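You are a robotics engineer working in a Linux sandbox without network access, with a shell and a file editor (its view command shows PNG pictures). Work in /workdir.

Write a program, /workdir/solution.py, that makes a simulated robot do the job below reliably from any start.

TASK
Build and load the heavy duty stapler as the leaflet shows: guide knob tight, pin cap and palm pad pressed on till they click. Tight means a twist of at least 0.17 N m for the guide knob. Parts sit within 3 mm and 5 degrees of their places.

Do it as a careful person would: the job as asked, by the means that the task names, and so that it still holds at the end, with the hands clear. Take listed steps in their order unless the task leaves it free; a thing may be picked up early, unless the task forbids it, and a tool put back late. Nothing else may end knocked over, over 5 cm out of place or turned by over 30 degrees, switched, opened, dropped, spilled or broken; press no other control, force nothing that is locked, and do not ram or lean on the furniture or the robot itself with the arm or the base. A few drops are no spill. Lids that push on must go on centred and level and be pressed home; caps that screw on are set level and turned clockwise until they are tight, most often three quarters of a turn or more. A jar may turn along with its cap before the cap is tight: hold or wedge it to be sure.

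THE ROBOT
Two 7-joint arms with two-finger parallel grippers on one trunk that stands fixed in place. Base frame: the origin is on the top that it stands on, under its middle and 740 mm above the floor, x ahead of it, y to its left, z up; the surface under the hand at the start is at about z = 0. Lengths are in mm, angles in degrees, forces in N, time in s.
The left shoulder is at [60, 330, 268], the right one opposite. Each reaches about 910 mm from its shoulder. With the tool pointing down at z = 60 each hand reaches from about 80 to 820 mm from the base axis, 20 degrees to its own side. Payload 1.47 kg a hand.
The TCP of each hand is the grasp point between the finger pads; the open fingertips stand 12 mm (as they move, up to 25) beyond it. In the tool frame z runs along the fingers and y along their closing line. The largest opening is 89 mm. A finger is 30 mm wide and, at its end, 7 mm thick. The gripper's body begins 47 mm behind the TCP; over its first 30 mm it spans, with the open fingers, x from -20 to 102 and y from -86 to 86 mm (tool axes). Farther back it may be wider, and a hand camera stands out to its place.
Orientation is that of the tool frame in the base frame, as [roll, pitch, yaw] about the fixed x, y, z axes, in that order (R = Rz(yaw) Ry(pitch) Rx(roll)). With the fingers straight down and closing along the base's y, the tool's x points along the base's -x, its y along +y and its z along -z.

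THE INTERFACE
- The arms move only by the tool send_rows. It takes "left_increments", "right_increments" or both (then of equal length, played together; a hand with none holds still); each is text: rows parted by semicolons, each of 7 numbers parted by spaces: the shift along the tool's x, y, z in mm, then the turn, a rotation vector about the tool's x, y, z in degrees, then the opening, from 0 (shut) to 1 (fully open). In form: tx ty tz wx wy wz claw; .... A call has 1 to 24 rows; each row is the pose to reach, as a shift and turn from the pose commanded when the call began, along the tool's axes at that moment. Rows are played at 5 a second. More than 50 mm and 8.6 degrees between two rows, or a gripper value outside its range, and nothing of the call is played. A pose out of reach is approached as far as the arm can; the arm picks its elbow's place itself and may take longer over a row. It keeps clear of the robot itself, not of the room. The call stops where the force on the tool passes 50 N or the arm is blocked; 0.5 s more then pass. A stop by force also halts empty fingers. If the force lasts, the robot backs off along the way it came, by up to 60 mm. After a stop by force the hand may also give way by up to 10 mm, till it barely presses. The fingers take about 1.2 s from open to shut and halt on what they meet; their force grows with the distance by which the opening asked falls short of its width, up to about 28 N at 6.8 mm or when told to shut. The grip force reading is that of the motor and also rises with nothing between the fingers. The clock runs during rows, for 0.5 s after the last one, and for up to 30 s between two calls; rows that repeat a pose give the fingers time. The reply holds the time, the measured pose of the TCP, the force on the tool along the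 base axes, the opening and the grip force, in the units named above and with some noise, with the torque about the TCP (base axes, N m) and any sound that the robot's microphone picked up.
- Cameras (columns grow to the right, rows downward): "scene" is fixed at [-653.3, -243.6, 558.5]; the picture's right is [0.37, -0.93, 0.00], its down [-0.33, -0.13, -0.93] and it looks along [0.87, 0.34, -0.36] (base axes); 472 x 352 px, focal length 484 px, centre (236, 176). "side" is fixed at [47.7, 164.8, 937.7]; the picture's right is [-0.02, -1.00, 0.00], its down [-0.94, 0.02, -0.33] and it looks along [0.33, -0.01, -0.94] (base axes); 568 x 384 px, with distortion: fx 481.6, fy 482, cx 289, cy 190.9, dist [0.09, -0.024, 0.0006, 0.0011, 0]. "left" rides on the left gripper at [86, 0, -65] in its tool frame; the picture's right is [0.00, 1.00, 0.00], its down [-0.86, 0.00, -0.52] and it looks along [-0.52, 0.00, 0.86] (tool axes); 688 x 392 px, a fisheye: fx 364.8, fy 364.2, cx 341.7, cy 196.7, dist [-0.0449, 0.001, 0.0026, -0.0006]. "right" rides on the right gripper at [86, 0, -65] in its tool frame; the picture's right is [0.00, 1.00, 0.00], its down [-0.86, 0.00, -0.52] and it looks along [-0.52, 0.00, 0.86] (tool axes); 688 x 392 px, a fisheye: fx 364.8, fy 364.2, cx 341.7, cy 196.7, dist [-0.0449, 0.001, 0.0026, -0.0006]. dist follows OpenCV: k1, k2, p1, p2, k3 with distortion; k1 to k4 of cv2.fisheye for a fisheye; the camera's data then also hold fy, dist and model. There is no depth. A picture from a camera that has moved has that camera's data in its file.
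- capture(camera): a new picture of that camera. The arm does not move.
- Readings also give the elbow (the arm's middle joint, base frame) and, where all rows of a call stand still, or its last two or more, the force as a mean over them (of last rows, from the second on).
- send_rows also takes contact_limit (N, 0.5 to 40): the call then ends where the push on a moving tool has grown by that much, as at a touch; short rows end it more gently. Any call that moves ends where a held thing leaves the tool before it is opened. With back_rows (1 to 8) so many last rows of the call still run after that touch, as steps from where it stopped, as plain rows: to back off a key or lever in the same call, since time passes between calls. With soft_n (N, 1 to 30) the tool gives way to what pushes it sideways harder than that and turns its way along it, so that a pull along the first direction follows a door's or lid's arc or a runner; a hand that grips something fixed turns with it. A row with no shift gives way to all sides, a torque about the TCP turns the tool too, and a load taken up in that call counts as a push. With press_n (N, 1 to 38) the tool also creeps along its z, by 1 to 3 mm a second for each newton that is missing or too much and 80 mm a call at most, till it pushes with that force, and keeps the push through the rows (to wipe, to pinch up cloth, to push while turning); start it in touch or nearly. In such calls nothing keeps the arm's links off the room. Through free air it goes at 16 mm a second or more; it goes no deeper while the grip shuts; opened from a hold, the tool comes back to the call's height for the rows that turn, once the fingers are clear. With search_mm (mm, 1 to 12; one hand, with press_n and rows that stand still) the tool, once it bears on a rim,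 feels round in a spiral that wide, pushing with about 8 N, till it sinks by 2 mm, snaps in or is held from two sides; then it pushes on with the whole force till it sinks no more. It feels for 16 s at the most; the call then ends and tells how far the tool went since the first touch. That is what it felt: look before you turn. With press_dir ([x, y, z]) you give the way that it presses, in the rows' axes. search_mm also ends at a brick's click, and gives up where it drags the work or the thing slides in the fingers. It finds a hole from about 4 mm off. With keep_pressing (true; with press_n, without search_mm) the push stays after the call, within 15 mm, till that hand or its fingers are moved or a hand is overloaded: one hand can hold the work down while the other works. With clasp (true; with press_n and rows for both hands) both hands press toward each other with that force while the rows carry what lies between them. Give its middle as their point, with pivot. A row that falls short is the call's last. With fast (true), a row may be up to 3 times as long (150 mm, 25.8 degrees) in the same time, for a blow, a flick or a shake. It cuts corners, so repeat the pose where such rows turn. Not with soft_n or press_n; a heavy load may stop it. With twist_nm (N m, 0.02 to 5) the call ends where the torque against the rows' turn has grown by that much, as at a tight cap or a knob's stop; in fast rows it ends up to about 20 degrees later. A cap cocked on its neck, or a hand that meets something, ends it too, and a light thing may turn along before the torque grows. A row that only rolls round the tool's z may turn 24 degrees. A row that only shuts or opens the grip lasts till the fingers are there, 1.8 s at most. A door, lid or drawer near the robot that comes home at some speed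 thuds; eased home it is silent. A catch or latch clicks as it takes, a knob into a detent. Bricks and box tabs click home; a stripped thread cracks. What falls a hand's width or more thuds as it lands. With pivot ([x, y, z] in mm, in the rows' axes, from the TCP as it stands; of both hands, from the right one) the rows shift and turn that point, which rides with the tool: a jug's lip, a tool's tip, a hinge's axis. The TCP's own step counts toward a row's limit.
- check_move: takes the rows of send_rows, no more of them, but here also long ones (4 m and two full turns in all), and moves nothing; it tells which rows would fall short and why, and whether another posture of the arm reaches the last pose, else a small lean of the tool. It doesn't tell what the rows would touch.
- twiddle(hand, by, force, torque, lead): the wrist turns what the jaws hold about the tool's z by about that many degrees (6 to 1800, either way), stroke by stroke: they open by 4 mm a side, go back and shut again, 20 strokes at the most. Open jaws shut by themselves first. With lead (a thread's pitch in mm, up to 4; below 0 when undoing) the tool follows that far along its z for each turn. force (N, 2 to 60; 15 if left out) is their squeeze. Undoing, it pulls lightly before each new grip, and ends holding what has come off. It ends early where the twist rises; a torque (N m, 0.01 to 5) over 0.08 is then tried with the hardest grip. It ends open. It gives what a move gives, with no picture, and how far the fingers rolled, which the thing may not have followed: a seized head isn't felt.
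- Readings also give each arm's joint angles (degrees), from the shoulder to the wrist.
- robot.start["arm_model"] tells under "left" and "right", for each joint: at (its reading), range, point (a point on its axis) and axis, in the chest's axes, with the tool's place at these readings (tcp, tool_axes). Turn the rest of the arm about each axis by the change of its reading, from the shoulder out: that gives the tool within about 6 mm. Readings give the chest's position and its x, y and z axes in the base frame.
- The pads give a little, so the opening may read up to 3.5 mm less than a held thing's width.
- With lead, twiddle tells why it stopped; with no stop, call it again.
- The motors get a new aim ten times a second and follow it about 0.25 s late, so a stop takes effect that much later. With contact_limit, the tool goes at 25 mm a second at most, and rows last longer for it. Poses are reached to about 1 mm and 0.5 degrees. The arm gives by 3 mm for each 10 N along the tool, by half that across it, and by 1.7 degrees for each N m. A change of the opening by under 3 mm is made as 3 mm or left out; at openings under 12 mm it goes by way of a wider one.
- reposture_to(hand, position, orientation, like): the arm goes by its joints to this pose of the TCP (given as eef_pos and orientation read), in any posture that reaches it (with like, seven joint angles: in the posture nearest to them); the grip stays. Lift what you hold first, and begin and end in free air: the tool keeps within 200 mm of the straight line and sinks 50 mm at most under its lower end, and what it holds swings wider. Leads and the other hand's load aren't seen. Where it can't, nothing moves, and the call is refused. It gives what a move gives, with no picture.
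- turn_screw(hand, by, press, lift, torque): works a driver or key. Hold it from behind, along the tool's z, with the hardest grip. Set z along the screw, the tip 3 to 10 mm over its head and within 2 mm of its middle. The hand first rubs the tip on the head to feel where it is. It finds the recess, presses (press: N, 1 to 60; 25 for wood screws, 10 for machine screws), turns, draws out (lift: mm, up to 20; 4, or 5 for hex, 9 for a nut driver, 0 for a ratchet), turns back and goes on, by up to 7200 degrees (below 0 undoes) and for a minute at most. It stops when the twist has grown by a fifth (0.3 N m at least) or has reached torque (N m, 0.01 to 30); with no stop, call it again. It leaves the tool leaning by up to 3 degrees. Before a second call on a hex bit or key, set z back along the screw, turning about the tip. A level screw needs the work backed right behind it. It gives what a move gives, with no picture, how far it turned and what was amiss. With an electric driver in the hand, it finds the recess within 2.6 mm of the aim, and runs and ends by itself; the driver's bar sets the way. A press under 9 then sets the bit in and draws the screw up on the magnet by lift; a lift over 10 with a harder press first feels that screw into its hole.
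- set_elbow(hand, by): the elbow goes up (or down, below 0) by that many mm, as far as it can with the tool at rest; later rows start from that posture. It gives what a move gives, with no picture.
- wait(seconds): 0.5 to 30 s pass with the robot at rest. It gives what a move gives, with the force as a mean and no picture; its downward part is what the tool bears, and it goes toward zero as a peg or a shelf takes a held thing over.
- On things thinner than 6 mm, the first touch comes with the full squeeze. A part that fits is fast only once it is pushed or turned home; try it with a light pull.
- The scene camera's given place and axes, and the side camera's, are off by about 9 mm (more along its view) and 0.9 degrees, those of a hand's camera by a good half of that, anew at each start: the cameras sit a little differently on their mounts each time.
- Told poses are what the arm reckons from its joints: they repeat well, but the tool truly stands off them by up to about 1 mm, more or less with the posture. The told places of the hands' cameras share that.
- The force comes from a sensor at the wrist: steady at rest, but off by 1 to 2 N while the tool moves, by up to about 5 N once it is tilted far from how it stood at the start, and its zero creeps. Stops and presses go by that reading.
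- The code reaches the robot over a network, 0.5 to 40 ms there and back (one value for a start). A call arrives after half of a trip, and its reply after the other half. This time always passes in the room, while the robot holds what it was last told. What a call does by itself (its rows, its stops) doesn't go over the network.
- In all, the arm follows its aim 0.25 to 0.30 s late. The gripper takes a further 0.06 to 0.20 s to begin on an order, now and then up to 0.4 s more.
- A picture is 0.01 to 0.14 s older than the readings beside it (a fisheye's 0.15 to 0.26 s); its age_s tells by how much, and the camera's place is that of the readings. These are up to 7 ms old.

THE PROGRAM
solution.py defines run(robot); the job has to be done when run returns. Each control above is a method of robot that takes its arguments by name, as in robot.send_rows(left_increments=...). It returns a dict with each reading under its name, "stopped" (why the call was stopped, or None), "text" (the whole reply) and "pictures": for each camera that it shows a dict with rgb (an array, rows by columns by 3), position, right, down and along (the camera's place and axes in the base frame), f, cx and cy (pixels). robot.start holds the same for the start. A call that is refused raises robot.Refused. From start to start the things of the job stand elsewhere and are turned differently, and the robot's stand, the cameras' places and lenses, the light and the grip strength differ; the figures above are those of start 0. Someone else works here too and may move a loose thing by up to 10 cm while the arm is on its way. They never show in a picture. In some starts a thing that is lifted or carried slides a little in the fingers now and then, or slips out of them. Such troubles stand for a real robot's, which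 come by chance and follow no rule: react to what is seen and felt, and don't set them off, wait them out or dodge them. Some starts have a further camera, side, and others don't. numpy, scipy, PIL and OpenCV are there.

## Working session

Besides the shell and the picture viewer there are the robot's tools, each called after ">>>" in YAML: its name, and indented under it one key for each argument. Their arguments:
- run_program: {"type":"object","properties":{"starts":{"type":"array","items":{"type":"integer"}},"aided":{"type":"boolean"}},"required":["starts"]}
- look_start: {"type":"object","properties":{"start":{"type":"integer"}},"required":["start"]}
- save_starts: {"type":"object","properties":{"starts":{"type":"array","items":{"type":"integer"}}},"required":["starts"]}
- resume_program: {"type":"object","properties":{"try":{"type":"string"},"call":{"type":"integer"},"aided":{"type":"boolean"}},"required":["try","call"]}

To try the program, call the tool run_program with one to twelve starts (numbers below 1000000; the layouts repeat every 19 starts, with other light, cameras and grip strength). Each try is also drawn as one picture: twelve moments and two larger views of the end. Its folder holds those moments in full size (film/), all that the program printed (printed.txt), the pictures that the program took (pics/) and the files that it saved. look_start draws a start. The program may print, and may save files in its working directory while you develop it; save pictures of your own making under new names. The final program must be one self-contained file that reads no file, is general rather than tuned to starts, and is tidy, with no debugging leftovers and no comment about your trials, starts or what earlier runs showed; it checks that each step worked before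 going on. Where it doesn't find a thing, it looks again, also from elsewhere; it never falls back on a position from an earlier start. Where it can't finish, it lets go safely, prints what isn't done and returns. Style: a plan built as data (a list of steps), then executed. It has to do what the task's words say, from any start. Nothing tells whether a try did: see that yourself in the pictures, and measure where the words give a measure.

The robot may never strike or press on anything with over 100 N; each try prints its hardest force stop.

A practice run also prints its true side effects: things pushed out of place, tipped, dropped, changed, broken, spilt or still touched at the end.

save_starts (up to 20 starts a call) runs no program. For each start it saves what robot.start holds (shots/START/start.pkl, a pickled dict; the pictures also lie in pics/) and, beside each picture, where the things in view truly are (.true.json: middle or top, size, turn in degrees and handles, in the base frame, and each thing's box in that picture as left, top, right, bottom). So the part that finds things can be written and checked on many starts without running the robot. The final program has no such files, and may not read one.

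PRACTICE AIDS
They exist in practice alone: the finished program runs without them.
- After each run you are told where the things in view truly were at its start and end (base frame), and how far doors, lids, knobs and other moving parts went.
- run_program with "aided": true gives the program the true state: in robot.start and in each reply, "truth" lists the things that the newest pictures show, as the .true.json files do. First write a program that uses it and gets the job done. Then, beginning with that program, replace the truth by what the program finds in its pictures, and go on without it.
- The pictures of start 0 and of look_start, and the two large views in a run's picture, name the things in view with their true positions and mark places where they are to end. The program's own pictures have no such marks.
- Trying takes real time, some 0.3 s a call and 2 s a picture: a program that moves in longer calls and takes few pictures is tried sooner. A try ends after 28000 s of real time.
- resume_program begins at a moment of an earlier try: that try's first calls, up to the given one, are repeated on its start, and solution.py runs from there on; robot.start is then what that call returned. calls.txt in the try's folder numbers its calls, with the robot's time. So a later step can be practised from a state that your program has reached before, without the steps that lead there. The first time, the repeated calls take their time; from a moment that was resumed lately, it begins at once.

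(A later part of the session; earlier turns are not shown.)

View /workdir/runs/031_start15/film.png

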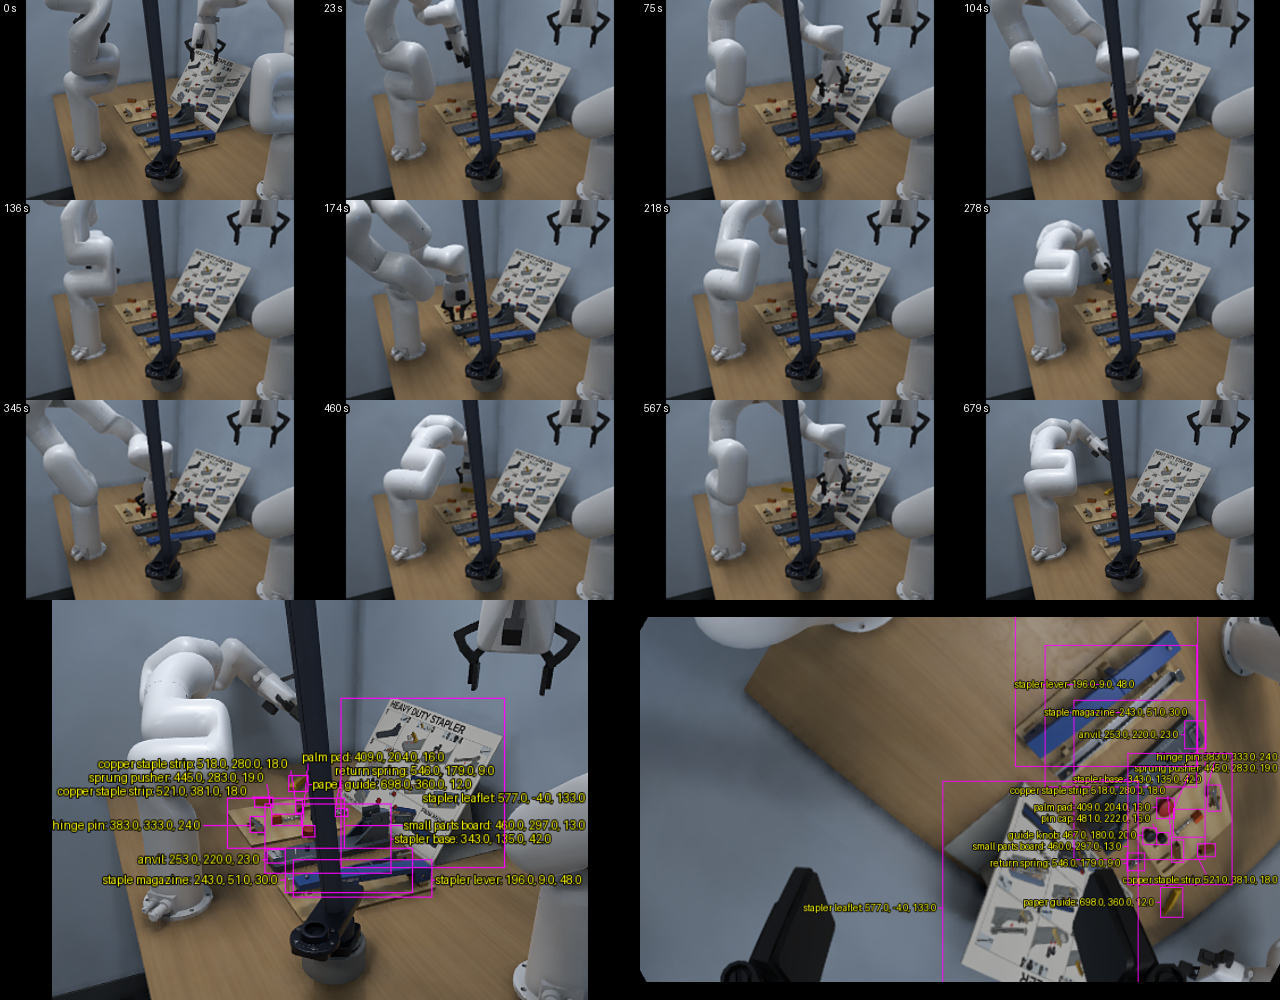

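```bash
cd /workdir && wc -l src/*.py && cat src/10_math.py src/20_shapes.py
```

```text
   98 src/10_math.py
  274 src/20_shapes.py
  202 src/30_hand.py
  248 src/40_view.py
  182 src/45_find.py
  127 src/50_grasp.py
  180 src/60_scene.py
  359 src/70_job.py
   49 src/90_plan.py
 1719 total
"""Build and load the heavy duty stapler as its leaflet shows.

The left hand does the work; the right hand backs the hinge pin while its cap is pressed on.
Things are found by fitting simple solid models to pictures of the left hand's camera.
PLAN, at the end of this file, lists the steps.  Units: mm, degrees, N, N m.
"""
import copy
import itertools
from dataclasses import dataclass
from functools import cached_property, lru_cache

import cv2
import numpy as np
from scipy import ndimage
from scipy.spatial import ConvexHull
from scipy.spatial.transform import Rotation

inv, norm = np.linalg.inv, np.linalg.norm
X, Y, Z = np.eye(3)


# ---------------------------------------------------------------- poses (4 x 4 matrices)

def unit(v):
    v = np.asarray(v, float)
    return v / (norm(v, axis=-1, keepdims=True) + 1e-12)


def dot(a, b):
    return np.einsum("...i,...i->...", a, b)


def pose(place=(0, 0, 0), axes=np.eye(3)):
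    m = np.eye(4)
    m[:3, :3], m[:3, 3] = axes, place
    return m


def shift(x=0.0, y=0.0, z=0.0):
    return pose((x, y, z))


def turn(rotation_vector):
    return pose(axes=Rotation.from_rotvec(rotation_vector, degrees=True).as_matrix())


def turn_of(m):
    return Rotation.from_matrix(m[:3, :3]).as_rotvec(degrees=True)


def apply(m, points):
    return np.asarray(points, float) @ m[:3, :3].T + m[:3, 3]


def angle(a, b):
    return np.degrees(np.arccos(np.clip(dot(unit(a), unit(b)), -1, 1)))


def swing(a, b):
    """The shortest turn that takes direction a to direction b."""
    axis = np.cross(unit(a), unit(b))
    if norm(axis) < 1e-6:
        axis = np.cross(a, np.eye(3)[np.argmin(np.abs(a))])
    return turn(unit(axis) * angle(a, b))


def nudged(m, step):
    """m shifted by step[:3] and turned about its own origin by step[3:], along the outer axes."""
    return pose(m[:3, 3] + step[:3], turn(step[3:])[:3, :3] @ m[:3, :3])


def step_between(a, b):
    """The step that nudges a to b."""
    return np.r_[b[:3, 3] - a[:3, 3], turn_of(b @ inv(a))]


def apart(a, b):
    step = step_between(a, b)
    return norm(step[:3]), norm(step[3:])


def heading(v):
    return np.degrees(np.arctan2(v[1], v[0]))


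def on_table(m):
    return pose(m[:3, 3] * (1, 1, 0)) @ turn(heading(m[:, 0]) * Z)


def grid(*axes):
    return np.stack(np.meshgrid(*axes, indexing="ij"), -1).reshape(-1, len(axes)).astype(float)


# All poses are kept in the bench's axes: x along the leaflet to its right, y toward it, z up.
BENCH = turn(-135 * Z)
TO_BENCH = inv(BENCH)


# ---------------------------------------------------------------- solid models

class Solid:
    """The convex hull of some points.  Without a paint it only takes up room and hides things."""

    def __init__(self, points, paint=None, fillet=0.0, edged=True):
        self.hull = ConvexHull(points)
        self.corners = self.hull.points[self.hull.vertices]
        self.planes = np.unique(self.hull.equations.round(5), axis=0)
        self.low, self.high = self.corners.min(0), self.corners.max(0)
        self.paint, self.fillet, self.edged = paint, fillet, edged and paint is not None
        self.frame = np.vstack([self.corners] + [row[:3] for row in self.edge_samples(25.0)])

    def distance(self, points):
        return (self.planes[:, :3] @ points.T + self.planes[:, 3:]).max(0)

    def hides(self, points, eye, skin):
        start, end = (self.planes[:, :3] @ p + self.planes[:, 3:] - skin for p in (points.T, eye[:, None]))
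        cut = start / (start - end + 1e-12)
        enter = np.where(start > 0, np.where(end > 0, 2, cut), 0).max(0)
        return enter < np.where((end > 0) & (start <= 0), cut, 1).min(0)

    def depths(self, eye, rays):
        """How far each ray from the eye goes till it meets the solid."""
        slope = np.tensordot(np.float32(self.planes[:, :3]), rays, (1, 2))
        cut = np.float32(self.planes[:, :3] @ eye + self.planes[:, 3])[:, None, None] / (-1e-9 - slope)
        enter, leave = np.where(slope < 0, cut, 0).max(0), np.where(slope < 0, np.inf, cut).min(0)
        return np.where(enter < leave, enter, np.inf)

    def edge_samples(self, spacing):
        """Rows of: point, tangent, the two faces' normals, length (long edges count less), fillet."""
        points, normals = self.hull.points, self.hull.equations[:, :3]
        for i, (triangle, neighbours) in enumerate(zip(self.hull.simplices, self.hull.neighbors)):
            for k, j in enumerate(neighbours):
                if j > i and normals[i] @ normals[j] < 0.9999:
                    a, b = points[np.delete(triangle, k)]
                    count = max(1, round(norm(b - a) / spacing))
                    for share in (np.arange(count) + 0.5) / count:
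                        yield np.r_[a + share * (b - a), unit(b - a), normals[i], normals[j],
                                    min(norm(b - a), np.sqrt(30 * norm(b - a))) / count, self.fillet]

    def face_samples(self, spacing):
        """Rows of: point, normal; one for each square of the spacing."""
        a, b, c = self.hull.points[self.hull.simplices].transpose(1, 0, 2)
        area = np.cumsum(norm(np.cross(b - a, c - a), axis=1) / 2)
        k = np.arange(max(1, round(area[-1] / spacing ** 2))) + 0.5
        face = np.searchsorted(area, k / len(k) * area[-1])
        uv = np.outer(k, (0.7548777, 0.5698403)) % 1
        uv = np.where(uv.sum(1, keepdims=True) > 1, 1 - uv, uv)
        points = a[face] + uv[:, :1] * (b - a)[face] + uv[:, 1:] * (c - a)[face]
        return np.c_[points, self.hull.equations[face, :3]]


def box(x, y, z, *look, **more):
    """Each side is a (from, to) pair or a half width."""
    return Solid(grid(*[s if np.ndim(s) else (-s, s) for s in (x, y, z)]), *look, **more)


def lathe(profile, *look, at=(0, 0), sides=24, **more):
    """A body of revolution about z, from (radius, z) pairs."""
    turns = np.arange(sides) * 2 * np.pi / sides
    return Solid([(at[0] + r * np.cos(t), at[1] + r * np.sin(t), z)
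                  for r, z in profile for t in turns], *look, **more)


def prism(x, outline, *look, **more):
    """An outline of (y, z) pairs drawn out along x."""
    return Solid([(side, y, z) for side in x for y, z in outline], *look, **more)


def bore(centre, normal, radius):
    """Edge samples round the mouth of a hole."""
    turns = np.arange(12) * np.pi / 6
    spokes = apply(swing(Z, normal), np.c_[np.cos(turns), np.sin(turns), 0 * turns])
    return [np.r_[np.add(centre, radius * s), np.cross(normal, s), normal, normal, radius * np.pi / 6, 0]
            for s in spokes]


def line(xs, y, z):
    """Edge samples, 2 mm long, of a line along x that shows from above."""
    return [np.r_[x, y, z, X, Z, Z, 2, 0] for x in xs]


class Shape:
    """A thing made of solids, with sample points on its edges and faces.

    ups: its directions that can point up when it is at rest.  twins: the turns that leave it the same.
    """

    def __init__(self, solids, bores=(), spacing=2.0, ups=(Z,), twins=(np.eye(4),)):
        self.solids, self.spacing, self.ups, self.twins = solids, spacing, unit(ups), np.array(twins)
        self.corners = np.vstack([s.corners for s in solids])
        self.low, self.high = self.corners.min(0), self.corners.max(0)
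        self.radius = norm(self.corners, axis=1).max()
        self.long = self.radius > 100
        self.spots = [75 * Y, -75 * Y] if self.long else [0 * Y]
        edges, faces, paints = [np.reshape(bores, (-1, 14))], [], []
        for solid in solids:
            others = [s for s in solids if s is not solid]
            if solid.edged:
                rows = np.array(list(solid.edge_samples(spacing)))
                aside = 0.3 * unit(rows[:, 6:9] - rows[:, 9:12]) - 0.02 * (rows[:, 6:9] + rows[:, 9:12])
                edges.append(rows[(self.distance(rows[:, :3] + aside, others) > 0)
                                  & (self.distance(rows[:, :3] - aside, others) > 0)])
            rows = solid.face_samples(spacing * 1.25)
            faces.append(rows[self.distance(rows[:, :3] + 0.1 * rows[:, 3:], others) > 0])
            paints += [solid.paint or ""] * len(faces[-1])
        self.edges, self.faces, self.paints = np.vstack(edges), np.vstack(faces), np.array(paints)
        self.skin = np.vstack([self.corners, self.faces[:, :3]])
        painted = np.flatnonzero(self.paints != "")
        self.probes = painted[::len(painted) // 300 + 1]

    def distance(self, points, solids=None, far=40.0):
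        """Signed distance of each point from the shape, never too large, and `far` at the most."""
        result = np.full(len(points), far, float)
        for solid in self.solids if solids is None else solids:
            near = np.all((points > solid.low - far) & (points < solid.high + far), axis=1)
            if near.any():
                result[near] = np.minimum(result[near], solid.distance(points[near]))
        return result

    def hides(self, points, eye, skin=-0.08):
        return np.any([s.hides(points, eye, skin) for s in self.solids], axis=0)

    def apart(self, a, b):
        """Distance and angle between two poses, of which a twin's counts as the same."""
        trace = np.einsum("ij,kij->k", (inv(a) @ b)[:3, :3], self.twins[:, :3, :3]).max()
        return norm(a[:3, 3] - b[:3, 3]), np.degrees(np.arccos(np.clip((trace - 1) / 2, -1, 1)))

    def outline(self, eye):
        """The edge samples seen from the eye: points, tangents, lengths, and which lie on a contour."""
        point, one, two = self.edges[:, :3], self.edges[:, 6:9], self.edges[:, 9:12]
        sight = unit(eye - point)
        a, b, bend = dot(sight, one), dot(sight, two), dot(one, two)
        contour = (a > 0) != (b > 0)
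        seen = np.flatnonzero(contour | ((np.minimum(a, b) > 0.04) & ((bend < 0.75) | (bend > 0.99995))))
        seen = seen[~self.hides(point[seen], eye)]
        rows, contour = self.edges[seen], contour[seen]
        middle = one[seen] + two[seen]
        across = unit(np.cross(sight[seen], rows[:, 3:6]))
        bulge = np.where(contour[:, None], across * np.sign(dot(across, middle))[:, None], unit(middle))
        points = rows[:, :3] + rows[:, 13:] * (bulge - middle / (1 + bend[seen, None]))
        return points, rows[:, 3:6], rows[:, 12], contour


SIDES = (-1, 1)
HALF_TURNS = [turn(a * Z) for a in (0, 180)]
ALL_TURNS = [turn(a * Z) for a in range(0, 360, 2)]
HINGE = np.array([0.0, 118.0, 68.0])

BASE = Shape(
    [Solid([(x * (26 + 10 * np.cos(t)), y * (130 + 10 * np.sin(t)), z) for x in SIDES for y in SIDES
            for t in np.linspace(0, np.pi / 2, 6) for z in (1.5, 18)], "grey", 1.5),
     box(17.7, (96, 140), (18, 54), "grey", edged=False), box(17.7, (135.6, 140), (54, 66), "grey", edged=False),
     box(28, 130, (0, 1.5), "grey", edged=False),
     box(22, (-10, 14), (17, 18.1)), box((19, 32), (-121, -49), (17, 18.1)),
     lathe([(2.7, 18), (2.7, 32), (1.9, 33)], "grey", at=(0, -78), sides=12),
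     lathe([(5.4, 18), (5.4, 32.5), (4.3, 34)], "grey", at=(0, -51), sides=16)]
    + [solid for s in SIDES for solid in (
        lathe([(2.5, 18), (2.5, 24), (1.3, 25.5)], "grey", at=(11 * s, -124), sides=12),
        box((17.7 * s, 23.2 * s), (96, 140), (18, 78), "grey"),
        Solid([(x * s, y, z) for x, z in ((17.7, 78), (23.2, 78), (20.3, 84), (23.2, 84))
               for y in (96, 140)], "grey"),
        prism((17.7 * s, 23.2 * s), [(50.5, 18), (96, 18), (96, 56)], "grey"))],
    [bore(HINGE + 23.2 * s * X, s * X, 4.3) for s in SIDES], spacing=3.0)

ANVIL = Shape([box(18, 13, 5, "steel", 0.5)], [bore((11 * x, 0, 5 * z), z * Z, 3.3) for x in SIDES for z in SIDES],
              ups=(Z, Y, -Z), twins=HALF_TURNS)

GUIDE = Shape([box(40, 14, (-5, 0), "yellow", 0.4), box(40, (-14, -10.5), (0, 12), "yellow", 0.4)]
              + [box((36.8 * s, 40 * s), 14, (-12, -5), "yellow", 0.4) for s in SIDES],
              [bore((0, 0, 0), Z, 3.6), bore((0, 0, -5), -Z, 3.6)], ups=(Z, Y, (0, -0.44, -0.9)))

KNOB = Shape([lathe([(12.7, 2), (12.7, 10), (10.8, 12)], "black"), lathe([(7.2, -12), (7.2, 2)], "black")],
             ups=(Z, (0, 0.93, 0.36), -Z), twins=ALL_TURNS)

SPRING = Shape([lathe([(9, -18), (9, 18)], "grey", 1.0)], ups=(Z, Y),
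               twins=ALL_TURNS + [m @ turn(180 * X) for m in ALL_TURNS])

MAGAZINE = Shape(
    [box(11, (-135, -121.5), (-12, 16), "steel", 0.5), box(11, (-121.5, 135), (-10, -7), "steel"),
     box(7.8, (44, 48), (-7, 3), "steel"), lathe([(3, -16), (5, -10)], at=(0, -51), sides=8)]
    + [solid for s in SIDES for solid in (box((7.8 * s, 11 * s), (-121.5, 100), (-7, 3), "steel"),
                                          box((7.8 * s, 11 * s), (100, 135), (-7, 14), "steel"))],
    [bore((11 * s, 118, 4), s * X, 4.3) for s in SIDES], spacing=2.5, ups=(Z, X, -X, -Z))

STRIP = Shape([box(6.5, 22.5, (9, 10), "copper")] + [box((5.5 * s, 6.5 * s), 22.5, (-10, 9), "copper") for s in SIDES],
              ups=(Z, X, -Z), twins=HALF_TURNS)

PUSHER = Shape([box(6.5, (-36, -12), 10.5, "orange", 0.7), box(6.5, (32, 36), (-10.5, 1.5), "steel", 0.5),
                Solid([(4.5 * np.cos(t), y, 4.5 * np.sin(t) - 4) for y in (-12, 32)
                       for t in np.arange(8) * np.pi / 4], "steel", edged=False)], ups=(Z, X, -X, -Z))

LEVER = Shape(
    [prism((-16.5, 16.5), outline, "blue", 1.3) for outline in (
        [(-137.7, 11.3), (-137.7, 24.7), (-99, 24.7), (-99, 10)],
        [(-99, 10), (-99, 24.7), (-18, 16.7), (-18, 1.5)],
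        [(-18, 1.5), (-18, 16.7), (137.7, -1), (137.7, -7.8), (102.5, -7.8)])]
    + [lathe([(4, 24.7), (4, 30), (2.3, 32)], "grey", at=(0, -117), sides=12), box(6, (-124, -118), (-4, 12))]
    + [solid for s in SIDES for solid in (box((8 * s, 16.3 * s), (-33, -21), (-22, 4), "blue", 0.5),
                                          box((12.5 * s, 16.5 * s), (102.5, 137.7), (-31.3, -7.8), "blue", 0.5))],
    [bore((16.5 * s, 120.5, -21), s * X, 4.3) for s in SIDES], spacing=3.0,
    ups=(Z, X, -X, (0, -0.11, -1)))

PIN = Shape([lathe([(9.3, 21.6), (9.3, 34.5), (8.3, 35.5)], "steel"),
             lathe([(1.5, -35.5), (3.4, -32.2), (3.4, 21.6)], "steel", sides=16)], ups=(Y, (0, 1, 0.11)), twins=ALL_TURNS)

CAP = Shape([lathe([(10, -8), (10, 6), (8.7, 8)], "black")], [bore((0, 0, -8), -Z, 4)],
            ups=(Z, Y), twins=ALL_TURNS)

PAD = Shape([lathe([(19, -8), (19, 2.5), (13, 6.6), (4, 8)], "red", sides=32)], [bore((0, 0, -8), -Z, 4.5)],
            ups=(Z, Y, -Z), twins=ALL_TURNS)

LEAFLET = Shape([box(210, (-96, -90), (0, 5), "grey", edged=False),
                 prism((-232, 232), [(-95, 0), (-95, 5), (90, 267), (96, 267), (96, 0)])],
                line(range(-204, 205, 4), -96, 3), spacing=5.0)

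WALL = Shape([box(800, (100, 140), (0, 800))], spacing=100.0)

SMALL_BOARD = Shape(
    [box(105, 115, (0, 8), "board"), lathe([(4.5, 8), (4.5, 16)], at=(25, 88), sides=8)]
    + [box((x - 4, x + 4), (70, 106), (8, 17)) for x in (-72, -28)]
    + [box((x - 3, x + 3), y, (8, z)) for x in (11, 46)
       for y, z in (((-95, -65), 20), ((-89, -84), 25), ((-76, -71), 25))], spacing=6.0)

LONG_BOARD = Shape(
    [box(65, 140, (0, 8), "board")] + [box((-46, -8), (y - 5, y + 5), (8, 18)) for y in (-96, 99)]
    + [box((13, 57), (-38, -22), (8, 26)), box((13, 57), (108, 128), (8, 17))], spacing=6.0)

ROOM = Shape([lathe([(72, 0), (95, 380)], at=(60, 330 * s), sides=12) for s in SIDES]
             + [lathe([(60, 0), (60, 600)], sides=8)], spacing=100.0)


def clearance(points, bodies, far=20.0):
    """Each point's distance from the table and from these (shape, pose) pairs, `far` at the most."""
    result = np.minimum(points[:, 2], far)
    for shape, place in bodies:
        local = apply(inv(place), points)
        near = np.all((local > shape.low - far) & (local < shape.high + far), axis=1)
        if near.any():
            result[near] = np.minimum(result[near], shape.distance(local[near], far=far))
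    return result


def reach_of(opening):
    """How far the fingertips stand beyond the TCP: the fingers swing on 55 mm links."""
    return np.sqrt(55.0 ** 2 - (opening / 2 - 9.0) ** 2) - 30.0


@lru_cache(maxsize=None)
def fingers(opening):
    tip, half = reach_of(opening), opening / 2
    plate = [(x * a, tip - back) for x in SIDES for a, back in ((15.8, 38), (15.8, 4.2), (14.9, 2.1), (12.8, 1.2))]
    return Shape([solid for s in SIDES for solid in (
        Solid([(x, s * (half + y), z) for x, z in plate for y in (0, 7)], "black"),
        box(8, (s * (half + 7), s * (half + 15)), (tip - 40, tip - 9)),
        box(16, (s * (half + 2), s * (half + 18)), (tip - 58, tip - 38)))], spacing=2.4)


@lru_cache(maxsize=None)
def hand_skin(narrowest, widest):
    """Points round the room that the hand needs while its fingers move between two openings."""
    tips = reach_of(np.linspace(narrowest, widest, 5))
    tip, root, inner, outer = tips.max(), tips.min() - 38, narrowest / 2 + 1.5, widest / 2 + 2
    fine = [Solid([(x * a, s * y, z) for x in SIDES for a, y, z in corners]) for s in SIDES for corners in (
        [(a, y, z) for a, z in ((14.5, tip), (17.5, tip - 3), (17.5, root)) for y in (inner, outer + 7)],
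        [(10, outer, tip - 7), (10, outer + 12, tip - 7), (10, outer + 15, tip - 14), (10, outer + 15, root)])]
    coarse = [prism((-20, 20), [(s * (inner + 2), tip - 36), (s * (outer + 19), tip - 36), (s * (outer + 55), -35),
                                (s * (outer + 55), -80), (s * inner, -80)]) for s in SIDES]
    coarse += [box((-28, 40), 56, (-80, -45)), box(45, 58, (-250, -80)), box((-66, 0), 26, (-130, -82)),
               Solid([(x, 22 * s, z) for s in SIDES for x, z in ((68, -70), (102, -54), (121, -88), (115, -106), (35, -138))])]
    return np.vstack([solid.face_samples(spacing)[:, :3] for solids, spacing in ((fine, 4), (coarse, 14))
                      for solid in solids] + [solid.frame for solid in fine + coarse])
```

```bash
cd /workdir && cat src/30_hand.py
```

```text
# ---------------------------------------------------------------- arms and hands

OPEN = 89.0


class Trouble(Exception):
    """Something went otherwise than planned."""


class NoWay(Trouble):
    """A hand has no way to where it should go."""


def downward(facing, lean=0.0):
    """The tool pointing down with its camera on the side of that heading, then leaning so that the camera rises."""
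    return turn((facing - 180) * Z) @ turn((180 + lean) * Y)


def raised(place, height):
    return shift(z=max(0.0, height - place[2, 3])) @ place


class Arm:
    """The kinematics of one arm."""

    def __init__(self, start, name):
        model = start["arm_model"][name]
        chest = TO_BENCH @ pose(start["chest position"])
        self.zero, self.limits = np.array(model["at"]), np.transpose(model["range"])
        self.points, self.axes = apply(chest, model["point"]), unit(model["axis"]) @ chest[:3, :3].T
        self.tool = chest @ pose(model["tcp"], Rotation.from_matrix(np.transpose(model["tool_axes"])).as_matrix())

    def chain(self, joints):
        """The tool's pose at these joint angles, and a point and the axis of each joint."""
        turns = Rotation.from_rotvec(self.axes * (joints - self.zero)[:, None], degrees=True).as_matrix()
        links = np.array(list(itertools.accumulate((pose(p - r @ p, r) for p, r in zip(self.points, turns)), np.matmul)))
        return (links[-1] @ self.tool, dot(links[:, :3, :3], self.points[:, None]) + links[:, :3, 3],
                dot(links[:, :3, :3], self.axes[:, None]))

    def solve(self, goal, joints, upright=0.0):
        """Joint angles for a pose, from these on; `upright` draws the elbow up.  None if it is out of reach."""
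        for k in range(60):
            tool, points, axes = self.chain(joints)
            error = step_between(tool, goal) * np.repeat([0.2, 1], 3)
            pull = (np.clip(joints, self.limits[0] + 4, self.limits[1] - 4) - joints
                    - upright * joints[2] * np.eye(7)[2]) * (k < 45)
            jacobian = np.c_[0.2 * np.radians(np.cross(axes, tool[:3, 3] - points)), axes]
            step = pull + jacobian @ np.linalg.solve(jacobian.T @ jacobian + 1e-4 * np.eye(6), error - pull @ jacobian)
            if norm(error) < 0.02 and norm(step) < 0.2:
                return joints
            joints = np.clip(joints + step / max(1, np.abs(step).max() / 25), self.limits[0] + 2, self.limits[1] - 2)
        return None

    def posture(self, goal):
        """Joint angles for a pose with the elbow up and the wrist well within its range, or None."""
        swivel = heading(apply(BENCH, apply(goal, -250 * Z) - self.points[0])) * self.axes[0, 2]
        seed = np.array([swivel, 0, 0, 110, 0, 70, 0.0])
        tool, _, axes = self.chain(seed)
        roll = ((heading(goal[:3, 1]) - heading(tool[:3, 1])) * axes[6, 2] + 180) % 360 - 180
        for seed[6] in (roll, -roll)[:1 + (abs(roll) > 120)]:
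            joints = self.solve(goal, seed.copy(), upright=0.3)
            if joints is not None and abs(joints[6]) < 155 and abs(joints[2]) < 45 and joints[5] > 5:
                return joints
        return None

    def reaches(self, goal, bodies):
        """Whether a pose can be had with forearm and wrist off these bodies; the robot keeps clear of itself."""
        joints = self.posture(goal)
        if joints is None:
            return False
        points, bodies = self.chain(joints)[1], [body for body in bodies if body[0] is not ROOM]
        return clearance(np.linspace(points[[3, 5]], points[[5, 6]], 6).reshape(-1, 3), bodies, 85).min() >= 85


class Hand:
    """One hand.  Both hands share the robot's latest readings."""

    def __init__(self, robot, name, readings):
        self.robot, self.name, self.readings = robot, name, readings
        self.arm = Arm(readings, name)
        self.opening, self.tare = OPEN, np.zeros(6)
        self.held_width = None

    @property
    def pose(self):
        axes = Rotation.from_euler("xyz", self.readings[self.name + "_orientation"], degrees=True).as_matrix()
        return TO_BENCH @ pose(self.readings[self.name + "_eef_pos"], axes)

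    @property
    def joints(self):
        return np.array(self.readings[self.name + "_joint angles"], float)

    @property
    def width(self):
        return self.readings[self.name + "_gripper_width"]

    @property
    def wrench(self):
        """Force and torque on the tool since it was last weighed."""
        force = self.readings.get(self.name + "_mean force", self.readings[self.name + "_ft_force"])
        return apply(TO_BENCH, [force, self.readings[self.name + "_torque"]]).ravel() - self.tare

    def call(self, control, **arguments):
        try:
            reply = getattr(self.robot, control)(**arguments)
        except self.robot.Refused as refusal:
            raise NoWay(f"{control} was refused: {refusal}") from None
        self.readings.update(reply)
        if self.held_width and self.width < self.held_width - 4:
            self.held_width = None
            raise Trouble("it slipped out of the fingers")

    def rows(self, steps, origin):
        """The argument of send_rows for these steps, which are along the bench's axes."""
        rows = (np.r_[step[:3] @ origin[:3, :3], step[3:] @ origin[:3, :3], self.opening / OPEN] for step in steps)
        return {self.name + "_increments": ";".join(" ".join(f"{v:.3f}" for v in row) for row in rows)}

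    def send(self, **arguments):
        """Play rows; tells whether they ran to their end rather than to a touch or twist that was asked for."""
        self.call("send_rows", **arguments)
        if self.readings["stopped"] and not {"contact_limit", "twist_nm"} & set(arguments):
            raise Trouble(f"the {self.name} hand was stopped: {self.readings['stopped']}")
        return not self.readings["stopped"]

    def nudge(self, *steps, **limits):
        return self.send(**self.rows(steps, self.pose), **limits)

    def move(self, *goals, pace=20, **limits):
        """Go through these poses in straight lines, by `pace` mm a row at the most."""
        path = [self.pose]
        for goal in goals:
            start, step = path[-1], step_between(path[-1], goal)
            count = int(max(norm(step[:3]) / pace, norm(step[3:]) / 8)) + 1
            path += [nudged(start, step * (k + 1) / count) for k in range(count)]
        path += path[-1:] * 2
        return all(self.send(**self.rows([step_between(path[k], p) for p in path[k + 1:k + 25]], path[k]), **limits)
                   for k in range(0, len(path) - 1, 24))

    def grip(self, opening):
        self.opening, self.held_width = min(opening, OPEN), None
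        self.nudge(np.zeros(6))

    def weigh(self):
        self.call("wait", seconds=0.6)
        self.tare = self.tare + self.wrench

    def reposture(self, goal, joints):
        goal = BENCH @ goal
        self.call("reposture_to", hand=self.name, position=goal[:3, 3].tolist(), like=joints.tolist(),
                  orientation=Rotation.from_matrix(goal[:3, :3]).as_euler("xyz", degrees=True).tolist())

    def travel(self, goal, bodies, load=None):
        """Go to a pose in free air, no higher over the bodies than needed.  load: points of a held thing."""
        width = round(self.width)
        points = np.vstack([hand_skin(width, width)[::2]] + ([] if load is None else [load]))
        for height in range(0, 420, 20):
            start, end = raised(self.pose, height), raised(goal, height)
            if 0 < height < min(start[2, 3], end[2, 3]):
                continue
            first, last = self.arm.solve(start, self.joints), self.arm.posture(end)
            if first is None or last is None:
                continue
            sweep = np.abs(last - first).max()
            by_joints = load is None and sweep > 25
            sag = 50 if by_joints else 15 if sweep > 12 else 0
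            path = [self.arm.chain(joints)[0] for joints in np.linspace(first, last, int(sweep / 3) + 2)]
            if clearance(np.vstack([apply(p, points) for p in path]) - sag * Z, bodies, 8).min() < 8:
                continue
            if by_joints:
                if start[2, 3] > self.pose[2, 3]:
                    self.move(start, pace=30)
                self.reposture(end, last)
                self.call("wait", seconds=0.5)
                return self.move(goal) if end[2, 3] > goal[2, 3] else None
            return self.move(start, *path[1:-1], end, goal, pace=25)
        raise NoWay("there is no free way for the hand")


def press(pushes, most, done=lambda: False):
    """Let each hand push along its direction, ever harder up to `most`, till done; it gives way sideways.

    With `most` at zero the hands ease off instead.  Tells whether it was done.
    """
    held = {hand: hand.pose for hand in pushes}
    lead, patience = next(iter(pushes)), 3 if most else 1
    for _ in range(60):
        loads = [-hand.wrench[:3] @ way for hand, way in pushes.items()]
        wanted = max(min(min(loads) + 5, most), min(loads) - 10)
        misses = {hand: hand.wrench[:3] + wanted * way for hand, way in pushes.items()}
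        patience -= wanted == most and max(map(norm, misses.values())) < 2.5
        if patience <= 0:
            break
        rows = {}
        for hand, miss in misses.items():
            rows |= hand.rows([np.r_[0.28 * miss, 0.6 * turn_of(held[hand] @ inv(hand.pose))]] * 3, hand.pose)
        lead.send(**rows)
        if done():
            return True
    return False
```

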